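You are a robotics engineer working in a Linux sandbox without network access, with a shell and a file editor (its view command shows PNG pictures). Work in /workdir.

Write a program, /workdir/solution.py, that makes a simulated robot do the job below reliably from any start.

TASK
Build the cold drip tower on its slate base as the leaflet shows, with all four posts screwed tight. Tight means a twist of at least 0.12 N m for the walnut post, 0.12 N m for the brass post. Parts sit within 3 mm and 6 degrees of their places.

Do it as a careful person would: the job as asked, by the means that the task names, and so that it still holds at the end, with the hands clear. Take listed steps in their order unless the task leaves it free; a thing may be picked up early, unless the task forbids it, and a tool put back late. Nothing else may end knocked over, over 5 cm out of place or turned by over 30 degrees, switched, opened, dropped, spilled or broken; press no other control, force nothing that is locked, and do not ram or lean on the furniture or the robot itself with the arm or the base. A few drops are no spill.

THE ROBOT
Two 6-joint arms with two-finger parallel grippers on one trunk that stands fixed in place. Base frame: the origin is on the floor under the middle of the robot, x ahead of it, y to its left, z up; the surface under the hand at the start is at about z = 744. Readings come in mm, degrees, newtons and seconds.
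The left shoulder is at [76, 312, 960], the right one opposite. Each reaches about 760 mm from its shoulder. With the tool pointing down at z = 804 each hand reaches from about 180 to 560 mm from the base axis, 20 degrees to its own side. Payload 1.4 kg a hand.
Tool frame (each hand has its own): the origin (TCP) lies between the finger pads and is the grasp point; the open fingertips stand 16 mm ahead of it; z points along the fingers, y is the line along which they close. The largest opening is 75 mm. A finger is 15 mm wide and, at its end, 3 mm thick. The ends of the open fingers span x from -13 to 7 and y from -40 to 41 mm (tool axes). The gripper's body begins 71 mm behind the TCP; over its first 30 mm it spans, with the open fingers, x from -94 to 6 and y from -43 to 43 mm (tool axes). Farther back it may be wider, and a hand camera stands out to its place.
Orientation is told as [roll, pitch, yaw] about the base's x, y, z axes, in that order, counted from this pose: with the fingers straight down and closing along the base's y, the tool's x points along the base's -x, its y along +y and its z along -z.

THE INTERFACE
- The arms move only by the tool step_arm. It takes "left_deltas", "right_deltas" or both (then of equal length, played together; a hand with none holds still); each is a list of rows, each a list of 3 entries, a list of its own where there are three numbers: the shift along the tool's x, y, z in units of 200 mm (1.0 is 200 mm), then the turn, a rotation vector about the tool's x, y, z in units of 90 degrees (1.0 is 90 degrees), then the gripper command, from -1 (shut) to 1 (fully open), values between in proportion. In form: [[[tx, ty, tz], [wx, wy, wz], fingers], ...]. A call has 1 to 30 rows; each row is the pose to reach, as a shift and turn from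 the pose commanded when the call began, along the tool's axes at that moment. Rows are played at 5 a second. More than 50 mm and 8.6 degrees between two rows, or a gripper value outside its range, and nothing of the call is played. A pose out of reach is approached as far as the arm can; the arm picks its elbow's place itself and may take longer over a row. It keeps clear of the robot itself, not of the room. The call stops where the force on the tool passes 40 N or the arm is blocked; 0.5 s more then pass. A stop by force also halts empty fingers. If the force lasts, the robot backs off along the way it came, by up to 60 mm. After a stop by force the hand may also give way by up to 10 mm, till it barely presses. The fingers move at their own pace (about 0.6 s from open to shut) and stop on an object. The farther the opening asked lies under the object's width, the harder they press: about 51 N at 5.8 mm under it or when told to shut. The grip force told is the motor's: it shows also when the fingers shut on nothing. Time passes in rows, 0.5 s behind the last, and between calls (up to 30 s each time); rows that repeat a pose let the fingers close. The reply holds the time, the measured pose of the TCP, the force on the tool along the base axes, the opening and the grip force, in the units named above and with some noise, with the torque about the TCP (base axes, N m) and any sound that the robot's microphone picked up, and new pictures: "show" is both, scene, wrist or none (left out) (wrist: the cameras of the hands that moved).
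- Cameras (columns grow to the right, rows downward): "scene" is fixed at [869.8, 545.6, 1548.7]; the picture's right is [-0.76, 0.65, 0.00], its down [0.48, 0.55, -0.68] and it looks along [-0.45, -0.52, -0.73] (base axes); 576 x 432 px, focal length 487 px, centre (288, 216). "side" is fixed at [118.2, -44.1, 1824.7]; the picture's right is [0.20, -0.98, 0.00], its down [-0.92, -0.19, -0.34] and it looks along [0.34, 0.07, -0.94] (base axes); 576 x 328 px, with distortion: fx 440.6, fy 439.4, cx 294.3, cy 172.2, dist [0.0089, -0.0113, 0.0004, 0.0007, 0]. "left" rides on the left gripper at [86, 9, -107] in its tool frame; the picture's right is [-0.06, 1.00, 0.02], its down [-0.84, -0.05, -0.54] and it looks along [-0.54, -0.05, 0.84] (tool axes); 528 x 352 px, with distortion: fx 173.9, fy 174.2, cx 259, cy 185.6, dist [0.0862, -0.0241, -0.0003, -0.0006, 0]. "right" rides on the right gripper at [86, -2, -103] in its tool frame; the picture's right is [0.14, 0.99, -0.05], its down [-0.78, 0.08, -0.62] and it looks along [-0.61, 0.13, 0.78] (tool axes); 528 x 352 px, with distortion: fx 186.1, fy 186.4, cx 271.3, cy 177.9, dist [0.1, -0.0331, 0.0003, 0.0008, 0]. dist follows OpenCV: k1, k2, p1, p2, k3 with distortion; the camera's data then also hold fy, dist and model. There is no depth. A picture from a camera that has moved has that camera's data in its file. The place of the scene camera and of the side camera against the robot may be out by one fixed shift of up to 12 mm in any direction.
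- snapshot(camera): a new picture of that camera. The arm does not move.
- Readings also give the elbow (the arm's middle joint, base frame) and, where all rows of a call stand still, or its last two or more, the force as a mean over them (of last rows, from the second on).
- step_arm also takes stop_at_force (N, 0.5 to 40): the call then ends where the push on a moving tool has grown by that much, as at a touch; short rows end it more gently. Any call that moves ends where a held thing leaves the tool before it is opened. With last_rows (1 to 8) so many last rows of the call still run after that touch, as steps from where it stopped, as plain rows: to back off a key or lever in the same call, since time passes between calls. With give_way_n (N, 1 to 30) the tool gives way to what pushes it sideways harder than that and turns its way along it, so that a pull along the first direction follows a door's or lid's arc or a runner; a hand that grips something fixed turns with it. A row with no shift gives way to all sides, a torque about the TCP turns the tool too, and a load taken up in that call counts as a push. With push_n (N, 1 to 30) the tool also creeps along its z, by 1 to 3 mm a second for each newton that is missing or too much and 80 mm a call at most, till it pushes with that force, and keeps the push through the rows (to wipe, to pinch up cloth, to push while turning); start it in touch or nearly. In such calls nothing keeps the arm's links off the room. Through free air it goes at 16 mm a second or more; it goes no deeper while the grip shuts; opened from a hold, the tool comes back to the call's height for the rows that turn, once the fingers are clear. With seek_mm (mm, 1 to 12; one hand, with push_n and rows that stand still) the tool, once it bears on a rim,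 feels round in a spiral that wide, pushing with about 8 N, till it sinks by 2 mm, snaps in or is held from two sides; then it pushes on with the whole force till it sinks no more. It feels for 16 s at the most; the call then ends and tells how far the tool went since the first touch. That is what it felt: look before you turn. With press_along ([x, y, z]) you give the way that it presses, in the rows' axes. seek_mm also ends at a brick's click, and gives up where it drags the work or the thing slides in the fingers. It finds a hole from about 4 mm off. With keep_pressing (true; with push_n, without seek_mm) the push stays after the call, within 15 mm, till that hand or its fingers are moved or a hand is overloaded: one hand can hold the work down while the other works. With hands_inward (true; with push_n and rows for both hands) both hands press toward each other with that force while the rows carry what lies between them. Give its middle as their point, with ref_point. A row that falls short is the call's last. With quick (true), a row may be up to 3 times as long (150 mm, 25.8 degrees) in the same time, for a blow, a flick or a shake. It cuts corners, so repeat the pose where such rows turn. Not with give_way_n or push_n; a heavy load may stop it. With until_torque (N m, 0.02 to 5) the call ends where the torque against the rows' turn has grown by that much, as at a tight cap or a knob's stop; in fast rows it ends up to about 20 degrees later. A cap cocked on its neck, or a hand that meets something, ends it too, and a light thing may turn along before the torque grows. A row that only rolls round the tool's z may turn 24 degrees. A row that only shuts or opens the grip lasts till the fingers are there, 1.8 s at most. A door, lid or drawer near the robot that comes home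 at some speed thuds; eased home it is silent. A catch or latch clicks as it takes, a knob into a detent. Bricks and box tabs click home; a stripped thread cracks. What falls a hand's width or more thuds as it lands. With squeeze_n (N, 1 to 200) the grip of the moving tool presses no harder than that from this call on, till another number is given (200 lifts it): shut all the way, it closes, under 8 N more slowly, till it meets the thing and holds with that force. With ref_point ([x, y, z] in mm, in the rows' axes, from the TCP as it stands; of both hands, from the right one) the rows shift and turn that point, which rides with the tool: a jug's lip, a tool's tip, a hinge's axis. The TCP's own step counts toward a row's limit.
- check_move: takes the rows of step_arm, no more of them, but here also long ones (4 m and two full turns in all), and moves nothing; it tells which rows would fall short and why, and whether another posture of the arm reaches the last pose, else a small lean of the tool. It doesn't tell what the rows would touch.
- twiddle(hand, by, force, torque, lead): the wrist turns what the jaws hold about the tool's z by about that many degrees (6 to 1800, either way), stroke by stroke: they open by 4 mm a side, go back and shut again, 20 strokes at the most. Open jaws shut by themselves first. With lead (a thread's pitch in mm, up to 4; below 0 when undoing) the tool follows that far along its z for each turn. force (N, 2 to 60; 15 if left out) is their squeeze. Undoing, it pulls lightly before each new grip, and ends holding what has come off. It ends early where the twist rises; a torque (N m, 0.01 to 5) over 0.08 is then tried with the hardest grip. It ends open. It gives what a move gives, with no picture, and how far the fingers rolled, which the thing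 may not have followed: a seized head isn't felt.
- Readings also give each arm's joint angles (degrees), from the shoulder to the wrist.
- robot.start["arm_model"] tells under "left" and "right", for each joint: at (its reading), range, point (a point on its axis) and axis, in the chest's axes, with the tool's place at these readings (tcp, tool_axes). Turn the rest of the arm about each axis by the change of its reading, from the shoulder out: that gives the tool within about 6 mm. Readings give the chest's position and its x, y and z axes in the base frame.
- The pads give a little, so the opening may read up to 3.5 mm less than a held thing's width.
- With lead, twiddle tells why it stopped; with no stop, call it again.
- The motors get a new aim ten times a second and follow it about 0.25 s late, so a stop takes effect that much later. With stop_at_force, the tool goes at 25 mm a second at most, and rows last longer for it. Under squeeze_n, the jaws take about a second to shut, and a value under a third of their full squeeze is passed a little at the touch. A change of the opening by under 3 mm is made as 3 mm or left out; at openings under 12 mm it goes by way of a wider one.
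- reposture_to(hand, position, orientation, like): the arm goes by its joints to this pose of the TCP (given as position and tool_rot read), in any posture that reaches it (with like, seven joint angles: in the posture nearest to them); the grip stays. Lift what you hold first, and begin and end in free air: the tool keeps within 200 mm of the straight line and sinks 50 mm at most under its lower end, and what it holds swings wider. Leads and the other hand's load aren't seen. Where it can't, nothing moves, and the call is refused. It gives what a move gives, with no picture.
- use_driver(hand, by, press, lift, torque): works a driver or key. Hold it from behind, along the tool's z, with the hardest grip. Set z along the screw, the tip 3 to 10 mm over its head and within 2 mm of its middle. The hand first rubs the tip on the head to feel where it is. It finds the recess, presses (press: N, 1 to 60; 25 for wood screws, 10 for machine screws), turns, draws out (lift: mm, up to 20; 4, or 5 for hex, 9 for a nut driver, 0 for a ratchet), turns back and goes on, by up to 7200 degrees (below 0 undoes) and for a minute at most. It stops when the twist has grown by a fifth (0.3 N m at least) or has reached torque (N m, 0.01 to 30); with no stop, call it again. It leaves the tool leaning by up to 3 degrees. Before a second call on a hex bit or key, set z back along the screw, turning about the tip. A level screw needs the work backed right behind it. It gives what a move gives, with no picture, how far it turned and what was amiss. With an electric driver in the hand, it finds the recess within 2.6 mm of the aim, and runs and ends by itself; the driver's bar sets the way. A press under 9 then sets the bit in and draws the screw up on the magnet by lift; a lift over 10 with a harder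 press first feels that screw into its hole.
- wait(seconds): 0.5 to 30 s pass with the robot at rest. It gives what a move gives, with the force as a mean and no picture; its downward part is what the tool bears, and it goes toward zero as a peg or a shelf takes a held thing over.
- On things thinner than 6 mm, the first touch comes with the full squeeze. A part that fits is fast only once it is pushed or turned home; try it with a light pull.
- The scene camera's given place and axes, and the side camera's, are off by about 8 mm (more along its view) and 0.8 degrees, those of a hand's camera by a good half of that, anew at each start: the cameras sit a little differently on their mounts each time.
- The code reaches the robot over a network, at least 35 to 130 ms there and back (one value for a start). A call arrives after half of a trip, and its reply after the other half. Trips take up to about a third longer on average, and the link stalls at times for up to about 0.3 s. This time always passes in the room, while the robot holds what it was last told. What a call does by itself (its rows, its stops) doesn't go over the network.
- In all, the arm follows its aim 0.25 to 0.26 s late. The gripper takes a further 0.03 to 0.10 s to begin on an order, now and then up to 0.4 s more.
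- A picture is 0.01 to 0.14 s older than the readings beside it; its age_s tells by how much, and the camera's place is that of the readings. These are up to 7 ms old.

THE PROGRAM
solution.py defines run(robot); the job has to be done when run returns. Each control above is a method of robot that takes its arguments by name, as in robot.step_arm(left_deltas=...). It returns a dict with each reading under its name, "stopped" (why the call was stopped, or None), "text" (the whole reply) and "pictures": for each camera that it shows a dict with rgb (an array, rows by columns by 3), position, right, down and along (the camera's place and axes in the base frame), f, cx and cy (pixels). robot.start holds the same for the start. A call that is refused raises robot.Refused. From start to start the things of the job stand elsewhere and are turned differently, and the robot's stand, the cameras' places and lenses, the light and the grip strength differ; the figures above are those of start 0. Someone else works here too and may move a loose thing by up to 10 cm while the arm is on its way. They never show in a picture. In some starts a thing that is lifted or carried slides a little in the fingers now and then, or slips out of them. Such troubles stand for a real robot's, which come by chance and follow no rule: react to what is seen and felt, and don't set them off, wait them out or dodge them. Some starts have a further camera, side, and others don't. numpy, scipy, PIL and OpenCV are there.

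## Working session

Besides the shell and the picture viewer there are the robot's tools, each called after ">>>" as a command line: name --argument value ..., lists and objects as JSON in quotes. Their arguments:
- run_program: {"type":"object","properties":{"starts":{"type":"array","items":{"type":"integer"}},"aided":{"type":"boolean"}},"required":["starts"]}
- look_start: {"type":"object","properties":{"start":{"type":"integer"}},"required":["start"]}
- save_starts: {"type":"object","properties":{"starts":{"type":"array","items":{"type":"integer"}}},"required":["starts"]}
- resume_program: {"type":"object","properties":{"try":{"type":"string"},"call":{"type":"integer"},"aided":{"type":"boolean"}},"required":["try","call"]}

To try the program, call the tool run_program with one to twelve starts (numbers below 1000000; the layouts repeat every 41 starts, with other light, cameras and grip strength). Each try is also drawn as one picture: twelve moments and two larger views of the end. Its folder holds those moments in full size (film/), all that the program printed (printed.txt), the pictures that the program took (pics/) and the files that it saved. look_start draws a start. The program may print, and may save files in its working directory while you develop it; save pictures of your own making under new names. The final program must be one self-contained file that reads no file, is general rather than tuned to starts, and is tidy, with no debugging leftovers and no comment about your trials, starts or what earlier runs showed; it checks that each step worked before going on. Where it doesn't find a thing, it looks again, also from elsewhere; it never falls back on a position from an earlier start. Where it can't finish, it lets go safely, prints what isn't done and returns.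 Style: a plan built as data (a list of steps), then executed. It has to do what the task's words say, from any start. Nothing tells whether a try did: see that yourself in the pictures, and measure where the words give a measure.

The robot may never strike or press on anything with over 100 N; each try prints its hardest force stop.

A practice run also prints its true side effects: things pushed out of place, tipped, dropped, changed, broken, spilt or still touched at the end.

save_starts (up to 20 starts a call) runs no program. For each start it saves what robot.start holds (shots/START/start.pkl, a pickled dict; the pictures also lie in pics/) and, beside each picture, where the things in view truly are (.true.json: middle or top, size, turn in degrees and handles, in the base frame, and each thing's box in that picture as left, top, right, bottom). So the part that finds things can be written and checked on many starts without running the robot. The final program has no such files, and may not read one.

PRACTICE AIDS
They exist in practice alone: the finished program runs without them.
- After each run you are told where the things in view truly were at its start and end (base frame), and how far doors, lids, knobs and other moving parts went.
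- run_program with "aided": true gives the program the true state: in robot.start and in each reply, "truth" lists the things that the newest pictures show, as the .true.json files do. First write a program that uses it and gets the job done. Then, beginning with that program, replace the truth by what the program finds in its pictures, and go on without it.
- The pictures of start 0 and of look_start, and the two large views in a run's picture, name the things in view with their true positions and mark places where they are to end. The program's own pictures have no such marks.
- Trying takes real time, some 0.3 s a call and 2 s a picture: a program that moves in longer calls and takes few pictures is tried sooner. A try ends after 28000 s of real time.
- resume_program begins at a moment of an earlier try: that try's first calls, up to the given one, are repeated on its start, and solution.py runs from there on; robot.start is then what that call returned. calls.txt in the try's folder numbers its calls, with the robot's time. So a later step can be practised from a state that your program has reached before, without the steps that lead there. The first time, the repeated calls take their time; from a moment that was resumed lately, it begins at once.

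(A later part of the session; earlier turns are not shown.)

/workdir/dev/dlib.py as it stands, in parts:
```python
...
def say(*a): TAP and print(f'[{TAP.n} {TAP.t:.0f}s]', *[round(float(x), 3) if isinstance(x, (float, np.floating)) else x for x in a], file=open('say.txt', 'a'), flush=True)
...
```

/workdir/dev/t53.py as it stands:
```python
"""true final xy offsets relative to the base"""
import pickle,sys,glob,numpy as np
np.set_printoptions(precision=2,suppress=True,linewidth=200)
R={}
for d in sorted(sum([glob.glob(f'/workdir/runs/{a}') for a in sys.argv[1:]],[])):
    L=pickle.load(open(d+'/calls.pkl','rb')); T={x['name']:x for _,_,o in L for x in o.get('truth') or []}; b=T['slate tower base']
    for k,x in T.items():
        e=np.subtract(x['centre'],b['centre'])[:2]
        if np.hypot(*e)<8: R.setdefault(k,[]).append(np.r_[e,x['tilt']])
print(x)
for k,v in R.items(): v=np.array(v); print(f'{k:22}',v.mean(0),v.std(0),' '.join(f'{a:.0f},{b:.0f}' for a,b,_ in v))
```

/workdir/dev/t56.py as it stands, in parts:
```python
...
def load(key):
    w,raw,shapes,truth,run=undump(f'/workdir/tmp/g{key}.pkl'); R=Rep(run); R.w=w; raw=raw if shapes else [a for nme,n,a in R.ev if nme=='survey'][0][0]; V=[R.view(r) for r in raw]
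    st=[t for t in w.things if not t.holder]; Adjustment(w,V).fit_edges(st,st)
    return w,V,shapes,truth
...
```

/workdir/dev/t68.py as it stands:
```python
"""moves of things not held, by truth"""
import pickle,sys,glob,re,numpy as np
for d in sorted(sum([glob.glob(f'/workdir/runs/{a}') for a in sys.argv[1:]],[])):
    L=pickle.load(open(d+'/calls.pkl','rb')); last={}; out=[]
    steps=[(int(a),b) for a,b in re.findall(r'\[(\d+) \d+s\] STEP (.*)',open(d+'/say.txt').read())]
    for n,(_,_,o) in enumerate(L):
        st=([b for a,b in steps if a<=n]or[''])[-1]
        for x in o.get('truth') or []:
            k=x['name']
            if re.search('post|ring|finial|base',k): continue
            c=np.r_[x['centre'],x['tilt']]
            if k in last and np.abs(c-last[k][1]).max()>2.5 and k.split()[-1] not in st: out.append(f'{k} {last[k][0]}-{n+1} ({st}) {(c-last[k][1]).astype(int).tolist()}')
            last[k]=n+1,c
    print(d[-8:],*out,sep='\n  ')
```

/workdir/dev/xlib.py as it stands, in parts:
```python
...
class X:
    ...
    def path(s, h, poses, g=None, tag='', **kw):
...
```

```bash
cd /workdir && python3 dev/t53.py '026*'; python3 dev/t68.py '026*'
```

```text
{'name': 'walnut post', 'centre': [473.0, -95.0, 811.0], 'size': [21.0, 21.0, 111.0], 'yaw': 129.0, 'tilt': 0, 'foot_top_z': [755.0, 866.0]}
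slate tower base       [0. 0. 0.] [0. 0. 0.] 0,0 0,0 0,0 0,0 0,0 0,0 0,0 0,0 0,0 0,0
cork coaster           [0.3 0.5 0. ] [0.46 0.5  0.  ] 0,1 1,0 0,0 0,1 0,0 0,1 1,0 1,0 0,1 0,1
glass server           [-0.4  0.   0. ] [0.8  0.63 0.  ] -1,0 -1,0 -1,-1 0,0 0,-1 0,1 1,0 0,0 -2,1 0,0
long deck              [-0.2  0.   0. ] [0.4  0.45 0.  ] 0,0 0,0 -1,0 0,0 -1,0 0,-1 0,0 0,0 0,1 0,0
short deck             [-0.5  0.   0. ] [0.5  0.63 0.  ] 0,0 0,0 -1,-1 0,0 -1,0 0,-1 0,1 -1,0 -1,1 -1,0
black seat ring        [-0.5  0.4  0. ] [0.67 0.49 0.  ] -1,0 0,0 -1,0 1,1 -1,0 0,0 -1,1 0,1 -1,1 -1,0
amber grounds glass    [-0.4  0.5  0. ] [0.66 0.92 0.  ] 1,-1 -1,0 -1,1 0,0 -1,0 0,0 -1,2 0,1 0,2 -1,0
white filter           [-0.3  0.6  0. ] [0.64 0.92 0.  ] 1,-1 -1,0 -1,1 0,0 0,1 0,0 -1,2 0,1 0,2 -1,0
drip spreader          [-0.2  0.6  0. ] [0.87 1.28 0.  ] 1,-1 -2,0 0,1 0,0 -1,0 0,0 -1,2 1,2 0,3 0,-1
blue water glass       [-1.56 -0.67  0.  ] [0.68 1.15 0.  ] -1,0 -2,-1 -2,-1 -1,-2 -2,-1 0,-2 -2,0 -2,2 -2,-1
drip nozzle            [-1.5  -0.88  0.  ] [0.71 1.27 0.  ] -1,0 -2,-1 -2,-1 -1,-2 -2,-1 0,-2 -2,2 -2,-2
walnut cover           [-1.62 -0.88  0.  ] [0.7  1.36 0.  ] -2,-1 -2,-2 -2,-1 -1,-1 -2,0 0,-3 -2,2 -2,-1
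start250
start255
  amber grounds glass 107-108 (cork coaster) [-3, 0, 44, 0]
  amber grounds glass 115-116 (cork coaster) [189, -105, 43, 7]
  amber grounds glass 117-118 (cork coaster) [33, -76, -84, -5]
  amber grounds glass 121-122 (cork coaster) [1, -4, -1, -1]
  amber grounds glass 125-126 (cork coaster) [0, 3, -10, 1]
  amber grounds glass 129-130 (cork coaster) [2, -2, 5, -1]
  amber grounds glass 133-134 (cork coaster) [-1, 1, -7, 0]
start256
start260
start266
start269
  walnut cover 2047-2048 (first finial) [-1, -4, 1, 2]
start276
start283
  white filter 1575-1576 (drip spreader) [-3, 0, 0, 0]
  drip spreader 1640-1641 (short deck) [3, 0, 0, 0]
start284
start285
```

```bash
cd /workdir && cat dev/t68.py dev/tru.py; sed -n 1,200p src/b_shapes.py | grep -nE "^[A-Z_]+ ?=|^[A-Z_, ]+ = " | head -60; ls runs | cut -c1-3 | uniq -c | tail -8
```

```text
"""moves of things not held, by truth"""
import pickle,sys,glob,re,numpy as np
for d in sorted(sum([glob.glob(f'/workdir/runs/{a}') for a in sys.argv[1:]],[])):
    L=pickle.load(open(d+'/calls.pkl','rb')); last={}; out=[]
    steps=[(int(a),b) for a,b in re.findall(r'\[(\d+) \d+s\] STEP (.*)',open(d+'/say.txt').read())]
    for n,(_,_,o) in enumerate(L):
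        st=([b for a,b in steps if a<=n]or[''])[-1]
        for x in o.get('truth') or []:
            k=x['name']
            if re.search('post|ring|finial|base',k): continue
            c=np.r_[x['centre'],x['tilt']]
            if k in last and np.abs(c-last[k][1]).max()>2.5 and k.split()[-1] not in st: out.append(f'{k} {last[k][0]}-{n+1} ({st}) {(c-last[k][1]).astype(int).tolist()}')
            last[k]=n+1,c
    print(d[-8:],*out,sep='\n  ')
"""tru.py RUN regex : when things moved"""
import pickle,sys,re,glob,numpy as np
d=glob.glob(f'/workdir/runs/{sys.argv[1]}')[0]; L=pickle.load(open(d+'/calls.pkl','rb')); S=pickle.load(open(d+'/start.pkl','rb')); last={}
lo,hi=(int(sys.argv[3]),int(sys.argv[4])) if len(sys.argv)>3 else (0,1e9)
for n,o in enumerate([S]+[x[2] for x in L]):
    for x in o.get('truth') or []:
        if re.search(sys.argv[2],x['name']) and lo<=n<=hi:
            v=np.r_[x['centre'],x['tilt']]; old=last.setdefault(x['name'],[])
            if all(np.abs(v-u).max()>2 for u in old[-(3 if re.search('ring|finial',x['name']) else 1):]): old.append(v); print(n,x['name'][:12],*v.astype(int),end='; ')
print()
3:EDGE_STEP = 2.5
4:FACETS = 12
     12 020
     10 021
      1 022
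     10 023
     10 024
     10 025
     10 026
      1 off
```

```bash
cd /workdir && sed -n '/^BASE_TOP/,$p' src/b_shapes.py
```

```text
BASE_TOP, WALNUT_TOP, BRASS_TOP, DECK_TOP, GLASS_FLOOR = 19.9, 96.0, 100.0, 12.0, 18.0
WALNUT_X, BRASS_X = 72.0, 50.0

# Brightness, redness and yellowness against the table's grey: the spread, then the usual shades.
COLOURS = {
    "table": [(0.16, 0.03, 0.04), (0, 0, 0)],
    "board": [(0.2, 0.06, 0.09), (0.1, 0.24, 0.39)],
    "slate": [(0.17, 0.04, 0.05), (-0.55, 0, -0.02)],
    "black": [(0.28, 0.06, 0.07), (-0.85, 0.04, 0.02)],
    "walnut": [(0.24, 0.09, 0.11), (-0.4, 0.35, 0.2)],
    "turned walnut": [(0.3, 0.09, 0.17), (-1.05, 0.48, 0.48), (-0.6, 0.38, 0.28)],
    "cork": [(0.17, 0.06, 0.1), (0.06, 0.31, 0.44)],
    "glass": [(0.22, 0.1, 0.18), (0, 0.08, 0.15)],
    "amber": [(0.3, 0.17, 0.28), (-0.6, 0.55, 0.53)],
    "blue": [(0.25, 0.07, 0.14), (-0.48, -0.16, -0.17)],
    "white": [(0.14, 0.04, 0.05), (0.6, 0.05, 0.06), (0.33, 0.02, 0.06)],
    "steel": [(0.25, 0.05, 0.07), (0.5, 0.03, 0.03), (0.2, 0.02, 0.03)],
    "red": [(0.28, 0.2, 0.14), (-0.15, 0.85, 0)],
    "brass": [(0.35, 0.12, 0.28), (0.1, 0.22, 0.9), (-0.35, 0.3, 1.05), (-0.85, 0.43, 1.55), (-1.3, 0.55, 2)],
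    "beech": [(0.35, 0.12, 0.2), (-0.3, 0.45, 0.55)],
}

BOARD = (Shape("board").slab(269.3, 269.3, 10).painted("board", [10], spots=product((-120, -45, 45, 120), repeat=2))
         .painted("table", [0], spots=[(x, y) for a in (-152, 152) for b in (-90, 90) for x, y in ((a, b), (b, a))]))
BASE = (Shape("slate base").slab(189.1, 119.2, BASE_TOP).hoop(31.4, 21.7, 1.45)
        .turned((3.5, BASE_TOP), (3.5, 30.5), (0, 30.5), at=(-WALNUT_X, WALNUT_X))
        .painted("slate", [17], spots=product((-80, -40, 0, 40, 80), (-47, 47))))
LONG_DECK = (Shape("long deck").slab(169.2, 57.5, DECK_TOP, [(0, 19.2), (-WALNUT_X, 5.2), (WALNUT_X, 5.2)])
             .turned((3.5, DECK_TOP), (3.5, 22.7), (0, 22.7), at=(-BRASS_X, BRASS_X))
             .painted("walnut", [9], spots=product((-75, -38, 38, 75), (-18, 18))))
SHORT_DECK = (Shape("short deck").slab(127.4, 57.5, DECK_TOP, [(0, 19.2), (-BRASS_X, 4.1), (BRASS_X, 4.1)])
              .painted("walnut", [9], spots=product((-55, -28, 28, 55), (-18, 18))))
COASTER = Shape("cork coaster").turned((28.4, 0), (28.4, 9), (0, 9)).painted("cork", [7], 20)
WALNUT_POST = (Shape("walnut post").turned((9.9, 0), (9.9, WALNUT_TOP), (4.7, WALNUT_TOP), (4.6, 107), (0, 107))
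               .painted("turned walnut", [16, 48, 80]))
BRASS_POST = (Shape("brass post").turned((9, 0), (9, BRASS_TOP), (3.8, BRASS_TOP), (3.8, 123), (0, 123))
              .painted("brass", [16, 48, 80]))
SERVER = (Shape("glass server").turned((25.5, 0), (27.9, 69.8), (25.6, 69.8))
          .glazed((23.2, 4.2), (25.6, 69.8)).painted("glass", [24, 48]))
RING = (Shape("seat ring").turned((18.5, 0), (19, 7.8), (23.9, 7.8), (23.9, 16), (14.8, 16), (14.8, 0))
        .painted("black", [12], 19.5))
AMBER_GLASS = (Shape("amber glass").turned((13.6, 0), (14, 13.8), (27, 13.8), (27, 65.7), (24.5, 65.7))
               .glazed((24.5, GLASS_FLOOR), (24.5, 65.7)).painted("amber", [24, 48]))
BLUE_GLASS = (Shape("blue glass").turned((13.6, 0), (14, 13.8), (27, 13.8), (27, 79.7), (24.5, 79.7))
              .glazed((24.5, GLASS_FLOOR), (24.5, 79.7)).painted("blue", [24, 48]))
FILTER = (Shape("white filter").turned((22.3, 0), (22.6, 5.9), (2.5, 5.9), (2.5, 30.3), (6.9, 30.3), (6.7, 41), (0, 41))
          .painted("white", [4], 15))
SPREADER = (Shape("drip spreader").turned((23.1, 0), (23.5, 5.2), (27.7, 5.2), (27.8, 14.8), (24.7, 14.8))
            .dished((27.8, 14.8), (24.7, 14.8), (24, 6.5), (2.5, 2.8), (2.5, 0)).painted("steel", [8], 14))
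NOZZLE = (Shape("drip nozzle").turned((5.8, 0), (6.6, 26.2), (11.6, 26.2), (11.6, 29), (2.3, 29), (2.3, 66),
                                      (7.4, 66), (7.3, 77.5), (0, 77.5))
          .painted("red", [72]).painted("brass", [16, 24]))
COVER = (Shape("walnut cover").turned((23.4, 0), (24, 5.7), (27.4, 5.7), (27.5, 12.9), (7.8, 12.9), (7.1, 25.8), (0, 25.8))
         .painted("walnut", [10], 19).painted("brass", [20]))
FINIAL = Shape("brass finial").turned((9.1, 0), (9.3, 16.8)).domed(9.2, 16.8).bored(4).painted("brass", [8, 16])
HOLDER = Shape("wooden holder").turned((15.2, 0), (15.3, 26), (7.2, 26), (7.2, 0)).painted("beech", [16], 10)

# The three ridges of the finger on +y, from its root to its tip.
FINGER_INNER = np.array([(5, 3, -52), (5, 0.5, -11.8), (5, 0, 16)])
FINGER_OUTER = np.array([(5.1, 24.2, -52), (5, 7.6, -11.8), (5, 2.7, 16)])
FINGER_BACK = np.array([(-54.5, 2.6, -38), (-18.7, 0.2, 1.2), (-5.2, 0.1, 16)])


def finger_edges(opening):
    """Edge samples of both fingers in the tool's frame."""
    edges = [straight_edge((4, -1, 16.5), (4, 3, 16.5), -9 * EZ, -9 * EZ)]
    for k in range(2):
        edges.append(straight_edge(*FINGER_OUTER[k:k + 2], -9 * EY, -9 * EY))
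        edges.append(straight_edge(*FINGER_BACK[k:k + 2], 9 * EY, 9 * EY))
    edges = np.concatenate(edges)
    edges[:, 0, 1] += opening / 2
    return np.r_[edges, edges * (1, -1, 1)]


def gripper_hulls(opening):
    """Corner points of the convex pieces of the gripper that its own camera sees."""
    hulls = [np.array(list(product((-94, 8), (-48, 48), (-92, -53)))),
             np.array(list(product((-70, -14), (-30, 30), (-135, -92))))]
    for side in (1, -1):
        root = list(product((-94, 7), (3, 25), (-70, -50)))
        for corners in (np.r_[FINGER_INNER, FINGER_OUTER, FINGER_BACK, [(-72, 3, -55)]], root):
            hulls.append((corners + EY * opening / 2) * (1, side, 1))
    return hulls


def ball_row(start, end, count):
    return np.linspace(start, end, count)


FINGER_BALLS = np.concatenate([
    ball_row((4, 1.4, 14, 2), (-4, 1.4, 14, 2), 3), ball_row((3.5, 2, 8.5, 2.6), (-9, 1.5, 8.5, 2.4), 4),
    ball_row((2.5, 2.6, 2, 3.3), (-15, 1.8, 2, 2.7), 4), ball_row((2, 3.3, -5.5, 4), (-21, 2.2, -5.5, 3.2), 4),
    ball_row((0.5, 4.5, -14, 5.2), (-28, 3, -14, 4), 4), ball_row((-1, 7, -24, 7), (-36, 4, -24, 5.5), 4),
    ball_row((-3, 10, -37, 9.5), (-46, 7, -37, 7.5), 4), ball_row((-4, 15, -55, 11), (-82, 12, -60, 10), 5)])
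BODY_BALLS = np.concatenate(
    [ball_row((x, -30, -74, 14), (x, 30, -74, 14), 4) for x in (-8, -80)]
    + [ball_row((-26, y, -74, 14), (-62, y, -74, 14), 3) for y in (-30, 30)]
    + [list(product((1, -89), (-38, 38), [-68], [7])), ball_row((-44, 0, -100, 31), (-44, 0, -180, 31), 4),
       [(-80, 0, -98, 16)]])
ARM_BALLS = [(1, ball_row((0, 0, 90, 50), (0, 0, 264, 55), 3)),
             (2, ball_row((30, 0, 55, 48), (245, 0, 60, 42), 5)),
             (3, np.array([(35, 0, 0, 38), (74, 0, 62, 42), (35, 0, 50, 36)]))]


def hand_balls(opening, camera):
    """Spheres (x, y, z, radius) that cover the gripper and its camera, in the tool's frame."""
    finger = FINGER_BALLS + (0, opening / 2, 0, 0)
    housing = placed(camera, (0, 6, -12))
    bracket = ball_row((-10, 0, -122, 6), (*housing, 6), 8)[:-1]
    return np.r_[finger, finger * (1, -1, 1, 1), BODY_BALLS, bracket, [(*housing, 18)]]


HAND_BALL_COUNT = len(hand_balls(0, np.eye(4)))


def moved_balls(pose, balls):
    centres = placed(pose, balls[:, :3])
    return np.concatenate([centres, np.broadcast_to(balls[:, 3:], centres.shape[:-1] + (1,))], axis=-1)


def arm_balls(frames, tool_balls):
    return np.concatenate([moved_balls(frames[..., link, :, :], balls)
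                           for link, balls in ARM_BALLS + [(6, tool_balls)]], axis=-2)
```

```bash
cd /workdir && cat > dev/t71.py <<'E'
"""true offsets after each step in the tool's horizontal frame"""
import pickle,sys,glob,re,numpy as np,os
from scipy.spatial.transform import Rotation as R
np.set_printoptions(precision=2,suppress=True,linewidth=200)
ST={'long deck':('long deck','slate tower base'),'lower seat ring':('black seat ring','long deck'),'amber glass':('amber grounds glass','black seat ring'),'drip spreader':('drip spreader','amber grounds glass'),'short deck':('short deck','long deck'),'upper seat ring':('black seat ring','short deck'),'blue glass':('blue water glass','black seat ring'),'walnut cover':('walnut cover','blue water glass')}
D={k:[] for k in ST}
for d in sorted(sum([glob.glob(f'/workdir/runs/{a}') for a in sys.argv[1:]],[])):
    if not os.path.exists(d+'/calls.pkl'): continue
    L=pickle.load(open(d+'/calls.pkl','rb')); txt=open(d+'/say.txt').read()
    done={b:int(a) for a,b in re.findall(r'\[(\d+) \d+s\] DONE (.*?) \d+ s',txt)}
    def get(name,n,near):
        for m in range(n-1,-1,-1):
            c=[np.array(x['centre']) for x in L[m][2].get('truth') or [] if x['name']==name]
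            c=[x for x in c if near is None or (np.hypot(*(x-near)[:2])<8 and abs(x[2]-near[2])<(50 if 'ring' in name else 400))]
            if c: return c[0]
    for k,(a,b) in ST.items():
        if k not in done: continue
        n=done[k]; base=get('slate tower base',n,None)
        near=get('long deck',n,base) if k=='lower seat ring' else get('short deck',n,base) if k=='upper seat ring' else base
        A=get(a,n,near); B=get(b,n,A); Ae=get(a,len(L),A); Be=get(b,len(L),A); basee=get('slate tower base',len(L),None)
        held=[(int(x),y) for x,y in re.findall(r'\[(\d+) \d+s\]\s+MISFIT \S+ held \[(.*?)\]',txt) if int(x)<=n][-1]
        free=[(int(x),y) for x,y in re.findall(r'\[(\d+) \d+s\]\s+MISFIT \S+ free \[(.*?)\]',txt) if int(x)<=n][-1]
        m=held[0]
        while L[m][0]!='step_arm': m+=1
        h=[x for x in L[m][1] if 'deltas' in x][0][:-7]; Rm=R.from_euler('xyz',L[m][2][h+'_tool_rot'],degrees=True).as_matrix()@np.diag([-1,1,-1])
        y=Rm[:2,1]/np.hypot(*Rm[:2,1]); f=np.array([y[1],-y[0]]); F=np.array([f,y])
        if A is None or B is None: continue
        D[k].append(np.r_[h=='left',np.degrees(np.arctan2(f[1],f[0])),np.degrees(np.arccos(-Rm[2,2])),F@(A-B)[:2],F@(Ae-Be)[:2],F@(Ae-basee)[:2],F@np.array(held[1].split(),float)[:2],F@np.array(free[1].split(),float)[:2]])
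print('left az tilt | rel support after step | at end | rel base | est held | est free')
for k,v in D.items():
    v=np.array(v)
    for s in (0,1):
        u=v[v[:,0]==s]
        if len(u)>2: print(f'{k:16s}',len(u),u.mean(0),'\n   sd',u.std(0)[3:], 'corr',[round(np.corrcoef(u[:,3+i],u[:,j+i])[0,1],2).item() for j in (9,11) for i in (0,1)])
E
python3 dev/t71.py '02[1346]*'
```

```text
left az tilt | rel support after step | at end | rel base | est held | est free
long deck        23 [ 0.   35.41 26.02 -0.08  0.07 -0.05  0.03 -0.05  0.03 -0.14 -0.   -0.08 -0.01] 
   sd [0.55 0.35 0.46 0.37 0.46 0.37 0.51 0.6  0.38 0.46] corr [0.35, 0.37, 0.47, 0.51]
long deck        14 [  1.   -33.83  21.99  -0.2   -0.03  -0.09  -0.17  -0.09  -0.17  -0.24   0.08  -0.19   0.12] 
   sd [0.56 0.38 0.45 0.34 0.45 0.34 0.5  0.49 0.48 0.47] corr [0.31, 0.32, 0.32, 0.2]
lower seat ring  8 [ 0.    2.22 29.48 -0.21  0.13  0.01  0.09 -0.16  0.04  0.28  0.23 -0.1   0.48] 
   sd [0.37 0.23 0.73 0.46 0.95 0.57 0.48 0.48 0.58 0.4 ] corr [-0.01, 0.06, 0.4, -0.07]
lower seat ring  29 [  1.   -31.8   37.    -0.09  -0.02  -0.18  -0.06  -0.31  -0.07   0.31  -0.04  -0.07  -0.15] 
   sd [0.57 0.6  0.73 0.57 0.72 0.56 0.61 0.48 0.44 0.4 ] corr [0.37, 0.25, 0.3, 0.34]
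amber glass      27 [ 0.   43.42 23.   -0.23  0.25 -0.24  0.09 -0.49  0.44  0.26  0.24 -0.34  0.12] 
   sd [0.48 0.6  0.72 0.51 0.73 0.93 0.67 0.66 0.74 0.57] corr [0.26, 0.3, 0.55, 0.02]
amber glass      10 [  1.   -25.15  29.16  -0.44  -0.06  -0.19  -0.2   -0.31   0.37   0.31   0.08  -0.21   0.19] 
   sd [0.66 0.68 0.39 0.61 0.7  1.09 0.39 0.39 0.53 0.58] corr [0.24, 0.72, 0.48, 0.15]
drip spreader    26 [ 0.   39.66 28.34  0.26  0.05  0.19 -0.2  -0.39  0.18 -0.32  0.1  -0.3   0.08] 
   sd [0.63 0.65 0.55 0.57 0.98 0.97 0.83 0.48 0.57 0.48] corr [0.2, 0.44, 0.18, 0.52]
drip spreader    10 [  1.   -32.98  30.5    0.4   -0.11  -0.14   0.25  -0.88   0.54  -0.21  -0.06  -0.33   0.07] 
   sd [0.96 0.46 0.35 0.54 0.76 1.12 0.49 0.36 0.83 0.48] corr [0.57, 0.55, 0.5, 0.4]
short deck       20 [ 0.   42.03 38.95  0.13 -0.   -0.26 -0.02 -0.32  0.12 -0.04  0.03  0.1   0.08] 
   sd [0.42 0.4  0.42 0.32 0.64 0.47 0.36 0.28 0.41 0.28] corr [0.43, 0.36, 0.61, 0.2]
short deck       16 [  1.   -43.92  36.08   0.21   0.1   -0.04  -0.21  -0.14  -0.37  -0.1   -0.    -0.04   0.08] 
   sd [0.43 0.44 0.24 0.52 0.45 0.57 0.38 0.25 0.32 0.25] corr [0.29, 0.5, 0.32, 0.68]
upper seat ring  5 [ 0.   37.9  36.6   0.14  0.14 -0.57  0.26 -1.21  0.69  0.47 -0.15  0.2   0.16] 
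   sd [0.28 0.29 0.54 0.34 0.82 0.41 0.22 0.46 0.57 0.26] corr [0.86, 0.03, 0.13, 0.39]
upper seat ring  30 [  1.   -39.71  34.62   0.04  -0.    -0.24  -0.57  -0.46  -0.82  -0.04   0.01  -0.05  -0.02] 
   sd [0.59 0.56 0.51 0.54 0.66 0.68 0.6  0.42 0.52 0.28] corr [0.12, 0.48, 0.62, 0.58]
blue glass       24 [ 0.   34.89 39.69 -0.26  0.06 -0.5   0.02 -1.69  0.15  0.11  0.09  0.24  0.15] 
   sd [0.62 0.36 0.43 0.48 0.53 0.65 0.48 0.37 0.44 0.42] corr [0.4, 0.22, 0.06, -0.04]
blue glass       11 [  1.   -34.96  38.12  -0.22  -0.15  -0.48  -0.24  -1.29  -0.6    0.19  -0.06   0.52  -0.12] 
   sd [0.68 0.53 0.64 0.35 0.95 0.58 0.7  0.5  0.56 0.51] corr [0.14, 0.69, 0.06, 0.69]
walnut cover     30 [ 0.   43.07 43.58  0.09  0.13 -0.03  0.09 -1.33  0.55  0.13 -0.1  -0.01 -0.14] 
   sd [0.54 0.5  0.46 0.56 0.89 1.05 0.49 0.48 0.41 0.35] corr [0.18, 0.35, 0.35, 0.43]
walnut cover     4 [ 1.   -2.08 49.11 -0.46 -0.17 -0.63  0.26 -1.92 -0.23 -0.5  -0.07 -0.48  0.24] 
   sd [0.46 0.23 0.64 0.36 0.43 1.34 0.41 0.17 0.48 0.12] corr [0.51, 0.33, 0.58, -0.12]
```

```bash
cd /workdir && grep -n "STEP blue" -A60 runs/026_start256/say.txt | sed -e 's/ miss \[.*//' -e 's/|.*upd/ upd/' | cut -c1-150 | sed -n 17,42p; cat > dev/t72.py <<'E'
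"""true offsets by phase in the tool's horizontal frame"""
import pickle,sys,glob,re,numpy as np,os,collections
from scipy.spatial.transform import Rotation as R
np.set_printoptions(precision=2,suppress=True,linewidth=200)
step,name,deck=sys.argv[1:4]; D=collections.defaultdict(list)
for d in sorted(glob.glob('/workdir/runs/'+sys.argv[4])):
    if not os.path.exists(d+'/calls.pkl'): continue
    L=pickle.load(open(d+'/calls.pkl','rb')); txt=open(d+'/say.txt').read()
    done={b:int(a) for a,b in re.findall(r'\[(\d+) \d+s\] DONE (.*?) \d+ s',txt)}
    if step not in done: continue
    n=done[step]; fe=[int(x) for x in re.findall(r'\[(\d+) \d+s\]\s+feel',txt) if int(x)<n][-1]
    held=[int(x) for x in re.findall(r'\[(\d+) \d+s\]\s+MISFIT \S+ held',txt) if int(x)<=n][-1]
    h=[x for x in L[fe-1][1] if 'deltas' in x][0][:-7]; Rm=R.from_euler('xyz',L[fe-1][2][h+'_tool_rot'],degrees=True).as_matrix()@np.diag([-1,1,-1])
    y=Rm[:2,1]/np.hypot(*Rm[:2,1]); F=np.array([[y[1],-y[0]],y])
    def get(name,n,near):
        for m in range(n-1,-1,-1):
            c=[np.array(x['centre']) for x in L[m][2].get('truth') or [] if x['name']==name]
            c=[x for x in c if near is None or (np.hypot(*(x-near)[:2])<8 and abs(x[2]-near[2])<(50 if 'ring' in name else 400))]
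            if c: return c[0]
    def rd(m):
        while h+'_position' not in L[m-1][2]: m-=1
        return np.array(L[m-1][2][h+'_position'])
    ph={'0hover':fe-2,'1felt':fe+2,'2lowered':held,'3opened':held+2,'4done':n}
    ph.update({f'{5+i}{k}':v for i,(k,v) in enumerate([(k,v) for k,v in done.items() if v>n][:4])})
    for k,m in ph.items():
        b=get('slate tower base',m,None); dk=get(deck,m,b); X=[dk,get('black seat ring',m,dk),get(name,m,b)]
        if all(x is not None for x in X): D[k].append(np.concatenate([F@(x-b)[:2] for x in X]+[F@(rd(m)-rd(fe-2))[:2],(rd(m)-rd(fe-2))[2:]]))
for k in sorted(D): print(f'{k:18s}',len(D[k]),np.mean(D[k],0),np.std(D[k],0)[:6])
E
python3 dev/t72.py 'blue glass' 'blue water glass' 'short deck' '02[1346]*'; python3 dev/t72.py 'amber glass' 'amber grounds glass' 'long deck' '02[1346]*'
```

```text
855-[1590 2192s]  obs r blue_glass=0.69  upd [-0.   0.3  0.2 -0.   0.5  0. ] s 0.927
856-[1592 2198s]  travel l 1 [ 447.   66. 1064.] [ 1.5  0.5  0.2 -0.7  1.   0.9]
857-[1593 2198s]  obs l seat_ring=0.77  upd [-0.4 -0.3  0.4  0.   0.  -0. ] s 0.927
858-[1595 2204s]  travel r 2 [ 437.  -71. 1049.] [-2.3 -1.9 -3.9 -0.4  0.7 -0.3]
859-[1597 2204s]  obs rl blue_glass=0.65 seat_ring=0.74  upd [ 0.   0.3  0.2 -0.5 -0.9  0.4] s 0.927
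860-[1599 2210s]  settle r [-2.3 -1.3 -4.6 -0.5  0.9  0.2]
861-[1601 2210s]  obs rl blue_glass=0.64 seat_ring=0.74  upd [ 0.1  0.  -0.3 -0.1 -0.1  0.1] s 0.927
862-[1603 2215s]  settle r [ 0.7 -1.3 -3.4 -0.2  0.6 -0.1]
863-[1605 2215s]  obs rl blue_glass=0.62 seat_ring=0.72  upd [-0.1 -0.1  0.3  0.1 -0.5 -0.1] s 0.927
864-[1605 2215s]   MISFIT blue_glass held [ 0.3 -0.7 17.5] askew 0.2 entry 13.0
865-[1607 2223s]  feel r 6 1.0 [-0.4  1.4 -3.8 -0.1  0.4  0. ] 49.2
866-[1609 2223s]  obs rl blue_glass=0.66 seat_ring=0.60  upd [ 0.4  0.1 -0.7 -0.   0.5  0. ] s 0.927
867-[1609 2223s]   MISFIT blue_glass held [-0.5  0.2  3.9] askew 0.9 entry 13.0
868-[1611 2228s]  lower r 3.9 2 [ 0.7  0.2  0.1  0.2  0.1 -0.2] 49.2
869-[1613 2228s]  obs rl blue_glass=0.72 seat_ring=0.65  upd [-0.4  0.1  0.1  0.   0.  -0. ] s 0.927
870-[1613 2228s]   MISFIT blue_glass held [0.6 1.1 0. ] askew 0.2 entry 13.0
871-[1617 2234s]  follow r 10 [-0.3  0.4 -2.1 -0.1  0.3  0.3] tz -0.11
872-[1619 2234s]  obs rl blue_glass=0.71  upd [ 1.7 -1.1 -0.6  0.2 -0.3 -0. ] s 0.927
873-[1619 2234s]   MISFIT blue_glass free [ 1.3  1.6 -0.5] askew 0.3 entry 13.0
874-[1619 2234s] EXAMINE blue_glass
875-[1621 2237s]  travel l 2 [ 532.  -12. 1027.] [-1.3 -0.9 -0.7  0.1 -0.1 -0.1]
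876-[1623 2240s]  travel r 2 [347.  22. 981.] [-0.6 -3.3 -2.8 -0.4  0.4 -0.1]
877-[1625 2240s]  obs lr blue_glass=0.74 seat_ring=0.71  upd [-1.3  0.9  0.7  0.3  0.5  0. ] s 0.926
878-[1625 2240s]   MISFIT blue_glass free [0.3 0.4 0.2] askew 0.5 entry 13.0
879-[1625 2240s] DONE blue glass 84 s
880-[1625 2240s] STEP drip nozzle
0hover             35 [-0.28  0.27 -0.32  0.34 -2.53  0.31  0.    0.    0.  ] [0.66 0.5  0.74 0.63 0.93 1.27]
1felt              35 [ -0.55   0.15  -1.37   0.18  -1.42   0.27   1.08   0.01 -13.08] [0.51 0.52 0.5  0.55 0.79 0.75]
2lowered           35 [ -0.5    0.16  -1.11   0.15  -1.62   0.26   0.49  -0.09 -18.56] [0.49 0.44 0.66 0.59 0.87 0.87]
3opened            35 [ -0.49   0.14  -1.05   0.08  -1.3    0.08   0.5   -0.12 -18.45] [0.47 0.46 0.66 0.58 0.82 0.76]
4done              35 [ -0.49   0.14  -1.05   0.08  -1.3    0.08 -34.07   0.67  20.38] [0.47 0.46 0.66 0.58 0.82 0.76]
5drip nozzle       34 [ -0.46   0.11  -1.19   0.06  -1.69  -0.06 -44.44  13.62  29.11] [0.47 0.45 0.52 0.59 0.7  0.71]
6walnut cover      34 [ -0.46   0.11  -1.2    0.04  -1.69  -0.11 -56.53  21.05  59.15] [0.47 0.45 0.52 0.6  0.56 0.69]
7first finial      33 [ -0.44   0.06  -1.1    0.02  -1.62  -0.16 -46.73 -24.48  -7.96] [0.51 0.52 0.61 0.65 0.7  0.73]
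8second finial     32 [ -0.46   0.04  -1.11  -0.05  -1.6   -0.14 -88.27 -41.46 -16.02] [0.51 0.49 0.64 0.62 0.72 0.73]
0hover             37 [ 0.03  0.21 -0.06  0.32 -2.33  0.5   0.    0.    0.  ] [0.48 0.43 0.61 0.64 1.31 1.5 ]
1felt              37 [ -0.04   0.19  -0.58   0.28  -1.25   0.38   1.02  -0.05 -13.13] [0.46 0.39 0.63 0.62 0.72 0.95]
2lowered           37 [ -0.07   0.16  -0.57   0.19  -1.1    0.44   1.03   0.01 -19.42] [0.49 0.37 0.57 0.61 0.84 1.04]
3opened            37 [ -0.07   0.19  -0.49   0.24  -0.74   0.42   1.09   0.11 -19.24] [0.49 0.39 0.62 0.54 0.85 0.81]
4done              37 [ -0.07   0.19  -0.49   0.24  -0.78   0.41 -21.53   0.27  26.08] [0.49 0.39 0.62 0.54 0.86 0.84]
5white filter      37 [  0.13   0.03   0.28   0.33   0.29   0.46 -36.24   5.    39.57] [0.49 0.34 0.64 0.78 0.86 1.17]
6drip spreader     36 [  0.1    0.07  -0.14   0.35  -0.44   0.52 -20.49   1.27  49.22] [0.47 0.39 0.56 0.72 0.61 0.94]
7short deck        36 [  0.04   0.11  -0.22   0.4   -0.44   0.55 -73.04   9.    98.19] [0.43 0.4  0.51 0.67 0.66 0.88]
8upper seat ring   35 [  0.05   0.08  -0.23   0.37  -0.41   0.39 -72.32 -34.93 102.87] [0.44 0.38 0.47 0.67 0.68 0.92]
```

```bash
cd /workdir && cat > dev/t73.py <<'E'
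"""hover: truth vs estimate, tool's horizontal frame"""
import pickle,sys,glob,re,numpy as np,os,collections
from scipy.spatial.transform import Rotation as R
np.set_printoptions(precision=2,suppress=True,linewidth=200)
ST={'cork coaster':('cork coaster','slate tower base'),'glass server':('glass server','cork coaster'),'long deck':('long deck','slate tower base'),'lower seat ring':('black seat ring','long deck'),'amber glass':('amber grounds glass','black seat ring'),'white filter':('white filter','amber grounds glass'),'drip spreader':('drip spreader','amber grounds glass'),'short deck':('short deck','long deck'),'upper seat ring':('black seat ring','short deck'),'blue glass':('blue water glass','black seat ring'),'drip nozzle':('drip nozzle','blue water glass'),'walnut cover':('walnut cover','blue water glass')}
D=collections.defaultdict(list)
for d in sorted(glob.glob('/workdir/runs/'+sys.argv[1])):
    if not os.path.exists(d+'/calls.pkl'): continue
    L=pickle.load(open(d+'/calls.pkl','rb')); txt=open(d+'/say.txt').read()
    done={b:int(a) for a,b in re.findall(r'\[(\d+) \d+s\] DONE (.*?) \d+ s',txt)}
    for step,(a,b) in ST.items():
        if step not in done: continue
        n=done[step]; H=[(int(x),np.array(y.split(),float),float(k)) for x,y,k in re.findall(r'\[(\d+) \d+s\]\s+MISFIT \S+ held \[(.*?)\] askew (\S+).*\n\S+ \S+\s+(?:feel|lower \w [\d.]+ 0)',txt) if int(x)<n]
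        H=[x for x in H if x[0]>n-40 and x[1][2]>4]
        if not H: continue
        m,e,k=H[0]; h=[x for x in L[m][1] if 'deltas' in x][0][:-7]; Rm=R.from_euler('xyz',L[m+1][2][h+'_tool_rot'],degrees=True).as_matrix()@np.diag([-1,1,-1])
        y=Rm[:2,1]/np.hypot(*Rm[:2,1]); F=np.array([[y[1],-y[0]],y])
        T=(L[m-1][2].get('truth') or [])+(L[m-2][2].get('truth') or [])
        base=[np.array(x['centre']) for x in L[-1][2].get('truth') or [] if 'base' in x['name']]
        c=[(abs(x['centre'][2]-u['centre'][2]),x,u) for x in T for u in T if x['name']==a and u['name']==b and np.hypot(*(np.array(x['centre'])-u['centre'])[:2])<9]
        if not c: continue
        _,x,u=min(c,key=lambda q:q[0]); t=F@(np.array(x['centre'])-u['centre'])[:2]
        D[step].append(np.r_[t,F@e[:2],t-F@e[:2],x['tilt'],k])
print('true | est | true-est | true tilt, est')
for k in D: print(f'{k:18s}',len(D[k]),np.mean(D[k],0),np.std(D[k],0))
E
python3 dev/t73.py '02[1346]*'
```

```text
true | est | true-est | true tilt, est
cork coaster       29 [-0.15  0.19 -0.24  0.12  0.09  0.07  1.59  0.28] [1.16 1.   0.91 0.73 0.71 0.52 1.   0.25]
lower seat ring    27 [-0.88  0.12 -0.4  -0.03 -0.49  0.15  0.81  0.41] [1.71 0.86 0.87 0.74 1.43 0.41 0.61 0.34]
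amber glass        24 [-1.83  0.18 -0.72  0.13 -1.11  0.05  0.88  0.8 ] [0.84 0.76 0.83 0.72 0.76 0.56 0.73 0.58]
drip spreader      27 [-0.5  -0.02 -0.71  0.25  0.21 -0.27  0.74  0.53] [1.26 0.9  0.71 0.74 1.1  0.67 0.58 0.32]
short deck         32 [-0.54  0.29 -0.64  0.15  0.1   0.13  0.5   0.48] [0.67 0.78 0.49 0.76 0.55 0.48 0.5  0.21]
upper seat ring    27 [-0.81  0.12 -0.26  0.06 -0.55  0.06  0.67  0.37] [1.56 0.73 0.68 0.68 1.19 0.32 0.72 0.23]
blue glass         20 [-0.7  -0.16 -0.72 -0.14  0.01 -0.02  0.65  0.76] [0.93 0.85 0.68 0.59 1.   0.6  0.48 0.46]
drip nozzle        25 [-0.63  0.05 -0.64  0.13  0.01 -0.08  1.04  0.47] [1.91 0.98 0.8  0.79 1.7  0.51 0.66 0.33]
walnut cover       24 [-0.46  0.12 -0.59  0.05  0.12  0.07  1.79  0.54] [0.81 0.83 0.74 0.88 0.57 0.41 0.96 0.39]
glass server       6 [-1.58  0.32 -0.89  0.31 -0.69  0.01  0.83  0.53] [0.98 0.53 0.75 0.71 0.74 0.83 0.37 0.23]
long deck          20 [-0.83  0.37 -0.81  0.13 -0.02  0.24  0.5   0.49] [0.96 1.12 0.74 0.91 0.57 0.71 0.59 0.25]
white filter       3 [-0.26 -0.07 -1.02 -0.28  0.76  0.2   1.    1.03] [0.51 0.81 0.94 0.3  0.7  0.96 0.82 0.52]
```

```bash
cd /workdir && cat > /tmp/q.py <<'E'
import pickle,sys
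L=pickle.load(open(f'/workdir/runs/{sys.argv[1]}/calls.pkl','rb'))
for n in range(int(sys.argv[2]),int(sys.argv[3])):
    nme,kw,o=L[n-1]
    if nme!='check_move': print(n,nme,kw.get('camera',''),o.get('right_position'),o.get('right_tool_rot'),[(x['name'][:5],*map(int,x['centre']),x['tilt']) for x in o.get('truth') or [] if x['centre'][2]>950 or 'base' in x['name']])
E
python3 /tmp/q.py 026_start256 1595 1626
```

```text
1595 step_arm  [453.7, -60.6, 1058.9] [0.5, -40.7, 31.3] [('slate', 460, -68, 761, 0), ('short', 459, -69, 963, 0), ('black', 459, -69, 969, 0), ('blue ', 457, -73, 1026, 0)]
1596 snapshot right None None [('slate', 460, -68, 761, 0), ('short', 459, -69, 963, 0), ('black', 459, -69, 969, 0), ('blue ', 457, -73, 1026, 0)]
1597 snapshot left None None [('slate', 460, -68, 761, 0), ('short', 459, -69, 963, 0), ('black', 459, -69, 969, 0), ('blue ', 457, -73, 1026, 0)]
1599 step_arm  [453.2, -59.0, 1055.8] [-0.3, -39.9, 32.2] [('slate', 460, -68, 761, 0), ('short', 459, -69, 963, 0), ('black', 459, -69, 969, 0), ('blue ', 455, -69, 1022, 1)]
1600 snapshot right None None [('slate', 460, -68, 761, 0), ('short', 459, -69, 963, 0), ('black', 459, -69, 969, 0), ('blue ', 455, -69, 1022, 1)]
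1601 snapshot left None None [('slate', 460, -68, 761, 0), ('short', 459, -69, 963, 0), ('black', 459, -69, 969, 0), ('blue ', 455, -69, 1022, 1)]
1603 step_arm  [456.4, -59.6, 1051.7] [-0.5, -40.1, 32.1] [('slate', 460, -68, 761, 0), ('short', 459, -69, 963, 0), ('black', 459, -69, 969, 0), ('blue ', 458, -70, 1018, 1)]
1604 snapshot right None None [('slate', 460, -68, 761, 0), ('short', 459, -69, 963, 0), ('black', 459, -69, 969, 0), ('blue ', 458, -70, 1018, 1)]
1605 snapshot left None None [('slate', 460, -68, 761, 0), ('short', 459, -69, 963, 0), ('black', 459, -69, 969, 0), ('blue ', 458, -70, 1018, 1)]
1607 step_arm  [455.6, -58.1, 1037.3] [-0.4, -39.9, 32.0] [('slate', 460, -68, 761, 0), ('short', 459, -69, 963, 0), ('black', 458, -69, 969, 0), ('blue ', 458, -69, 1004, 1)]
1608 snapshot right None None [('slate', 460, -68, 761, 0), ('short', 459, -69, 963, 0), ('black', 458, -69, 969, 0), ('blue ', 458, -69, 1004, 1)]
1609 snapshot left None None [('slate', 460, -68, 761, 0), ('short', 459, -69, 963, 0), ('black', 458, -69, 969, 0), ('blue ', 458, -69, 1004, 1)]
1611 step_arm  [455.7, -58.2, 1033.5] [-0.2, -40.8, 31.8] [('slate', 460, -68, 761, 0), ('short', 459, -69, 963, 1), ('black', 458, -69, 969, 1), ('blue ', 458, -68, 1000, 1)]
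1612 snapshot right None None [('slate', 460, -68, 761, 0), ('short', 459, -69, 963, 1), ('black', 458, -69, 969, 1), ('blue ', 458, -68, 1000, 1)]
1613 snapshot left None None [('slate', 460, -68, 761, 0), ('short', 459, -69, 963, 1), ('black', 458, -69, 969, 1), ('blue ', 458, -68, 1000, 1)]
1615 step_arm  [455.7, -58.0, 1033.7] [-0.3, -40.8, 31.9] [('slate', 460, -68, 761, 0), ('short', 459, -69, 963, 0), ('black', 458, -69, 969, 0), ('blue ', 459, -68, 1000, 0)]
1617 step_arm  [428.5, -75.9, 1077.0] [-0.2, -40.5, 32.2] [('slate', 460, -68, 761, 0), ('short', 459, -69, 963, 0), ('black', 458, -69, 969, 0), ('blue ', 459, -68, 1000, 0)]
1618 snapshot right None None [('slate', 460, -68, 761, 0), ('short', 459, -69, 963, 0), ('black', 458, -69, 969, 0), ('blue ', 459, -68, 1000, 0)]
1619 snapshot left None None [('slate', 460, -68, 761, 0), ('short', 459, -69, 963, 0), ('black', 458, -69, 969, 0), ('blue ', 459, -68, 1000, 0)]
1621 step_arm  [428.3, -76.0, 1076.9] [-0.2, -40.5, 32.2] [('slate', 460, -68, 761, 0), ('short', 459, -69, 963, 0), ('black', 458, -69, 969, 0), ('blue ', 459, -68, 1000, 0)]
1623 step_arm  [360.0, 38.8, 989.9] [3.0, -36.9, 25.5] [('slate', 460, -68, 761, 0), ('short', 459, -69, 963, 0), ('black', 458, -69, 969, 0), ('blue ', 459, -68, 1000, 0)]
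1624 snapshot left None None [('slate', 460, -68, 761, 0), ('short', 459, -69, 963, 0), ('black', 458, -69, 969, 0), ('blue ', 459, -68, 1000, 0)]
1625 snapshot right None None [('slate', 460, -68, 761, 0), ('short', 459, -69, 963, 0), ('black', 458, -69, 969, 0), ('blue ', 459, -68, 1000, 0)]
```

```bash
cd /workdir && echo "print(np.array(D['0hover'])[:,4])" >> dev/t72.py && python3 dev/t72.py 'blue glass' 'blue water glass' 'short deck' '02[1346]*' | tail -2; echo "print(np.array(D['blue glass'])[:,[0,2]].T)" >> dev/t73.py; sed -i 's/x\[0\]>n-40/x[0]>n-60/' dev/t73.py; python3 dev/t73.py '02[1346]*' | tail -3; grep -h -B1 feel runs/026_start2[68]*/say.txt | grep -A1 blue_gl | cut -c1-150
```

```text
[-2.58 -1.39 -2.32 -3.59 -2.94 -2.23 -2.47 -1.45 -2.84 -2.13 -2.22 -2.77 -2.21 -3.1  -1.54 -0.88 -2.04 -2.58 -2.22 -0.91 -3.14 -4.78 -2.82 -3.6  -1.28 -2.53 -2.15 -2.79 -2.75 -0.52 -3.6  -3.59 -3.89
 -2.89 -3.97]
white filter       29 [-0.38  0.1  -0.74 -0.03  0.36  0.13  0.93  0.62] [0.91 1.1  0.8  0.89 0.75 0.7  0.52 0.38]
[[ 0.    0.83 -0.77  0.   -0.26 -2.14  0.   -0.69 -0.56 -2.22  0.   -0.87  0.63 -0.88  0.    0.   -1.91 -1.41 -1.38 -2.46]
 [-0.23 -0.22  1.24 -0.91 -1.27 -1.57 -0.99 -0.85 -0.47 -1.5  -0.39 -0.23 -0.71 -0.29 -1.66 -0.55 -1.46 -1.56 -0.11 -0.61]]
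[1600 2368s]  obs rl blue_glass=0.59 seat_ring=0.74 | slate_base=0.84 board=0.77 board=0.91 long_deck=0.82 amber_glass=0.54 brass_post=0.70 brass_post
[1602 2377s]  feel r 6 1.0 [-0.1 -0.5 -2.5 -0.6  0.5  0. ] 53.4
--
[1861 2597s]   MISFIT blue_glass held [ 0.3 -1.6 23. ] askew 0.2 entry 14.7
[1863 2605s]  feel r 6 1.0 [ 0.5 -1.2 -4.4 -0.3  0.4 -0.2] 55.2
--
[1926 2693s]  obs rl drip_nozzle=0.67 blue_glass=0.68 | slate_base=0.95 board=0.97 long_deck=0.77 amber_glass=0.48 brass_post=0.82 brass_post=0.51 whi
[1928 2701s]  feel r 6 1.0 [ 1.3 -0.9  0.  -0.4  0.4 -0.1] 15.8
--
[1994 2787s]  obs rl walnut_cover=0.79 blue_glass=0.66 | board=0.99 brass_post=0.77 brass_post=0.63 drip_nozzle=0.75 short_deck=0.76 seat_ring=0.48 up
[1996 2795s]  feel r 6 1.0 [ 0.2  0.5  0.7 -0.2  0.1  0.1] 15.5
--
[2106 2999s]  obs rl brass_finial=0.82 brass_post=0.77 | slate_base=0.97 board=0.96 blue_glass=0.67 long_deck=0.79 amber_glass=0.59 brass_post=0.70 wa
[2108 3006s]  feel r 6 1.0 [ 1.8 -1.6 -0.4 -0.4  0.1 -0.4] 18.8
--
[1029 1399s]  obs lr brass_post=0.87 long_deck=0.83 | slate_base=0.74 board=0.81 board=0.76 blue_glass=0.66 brass_post=0.85 walnut_post=0.85 walnut_po
[1031 1406s]  feel l 6 1.0 [-1.7  1.2  6.  -0.1  0.   0.2] 17.1
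--
[1041 1415s]  obs lr brass_post=0.88 long_deck=0.83 | slate_base=0.75 board=0.81 board=0.76 blue_glass=0.63 brass_post=0.84 walnut_post=0.87 walnut_po
[1043 1422s]  feel l 6 1.8 [-0.3  0.8 -0.8  0.2  0.3  0.2] 17.1
--
[1853 2562s]  obs lr blue_glass=0.68 seat_ring=0.78 | slate_base=0.86 board=0.93 board=0.87 long_deck=0.80 amber_glass=0.63 brass_post=0.67 brass_post
[1855 2570s]  feel l 6 1.0 [ 1.2 -0.1  0.2  0.1  0.2  0. ] 52.8
--
[1973 2732s]  obs rl walnut_cover=0.72 blue_glass=0.66 | slate_base=0.91 board=0.88 board=0.94 long_deck=0.82 amber_glass=0.50 brass_post=0.81 brass_p
[1975 2740s]  feel r 6 1.0 [-1.4  0.9  1.2  0.  -0.   0.2] 14.8
--
[2070 2877s]  obs lr brass_finial=0.79 brass_post=0.79 | board=0.93 board=0.98 blue_glass=0.69 long_deck=0.75 amber_glass=0.63 brass_post=0.60 white_f
[2072 2884s]  feel l 6 1.8 [ 0.4  0.9  0.8  0.3 -0.1  0.2] 17.9
--
[2127 2957s]  obs lr brass_finial=0.85 brass_post=0.84 | slate_base=0.95 board=0.95 blue_glass=0.63 long_deck=0.68 amber_glass=0.63 brass_post=0.63 wa
[2129 2964s]  feel l 6 1.0 [-0.1  0.3 -0.2 -0.   0.2  0.2] 17.9
--
[1775 2509s]  obs rl blue_glass=0.61 seat_ring=0.75 | slate_base=0.94 board=0.89 board=0.89 long_deck=0.83 amber_glass=0.66 brass_post=0.73 brass_post
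[1777 2518s]  feel r 6 1.0 [ 0.6  0.4  1.  -0.  -0.2 -0.2] 54.8
--
[1656 2227s]  obs lr blue_glass=0.61 seat_ring=0.70 | slate_base=0.84 board=0.89 board=0.96 long_deck=0.78 amber_glass=0.59 brass_post=0.74 walnut_pos
[1658 2235s]  feel l 6 1.0 [ 0.   1.9 -4.5  0.5  0.5  0.3] 53.6
--
[1609 2269s]  obs rl blue_glass=0.67 seat_ring=0.74 | slate_base=0.59 board=0.79 board=0.95 long_deck=0.81 amber_glass=0.67 brass_post=0.77 brass_post
[1611 2277s]  feel r 6 1.0 [-0.6  0.6 -3.8 -0.4  0.3  0.2] 54.6
```

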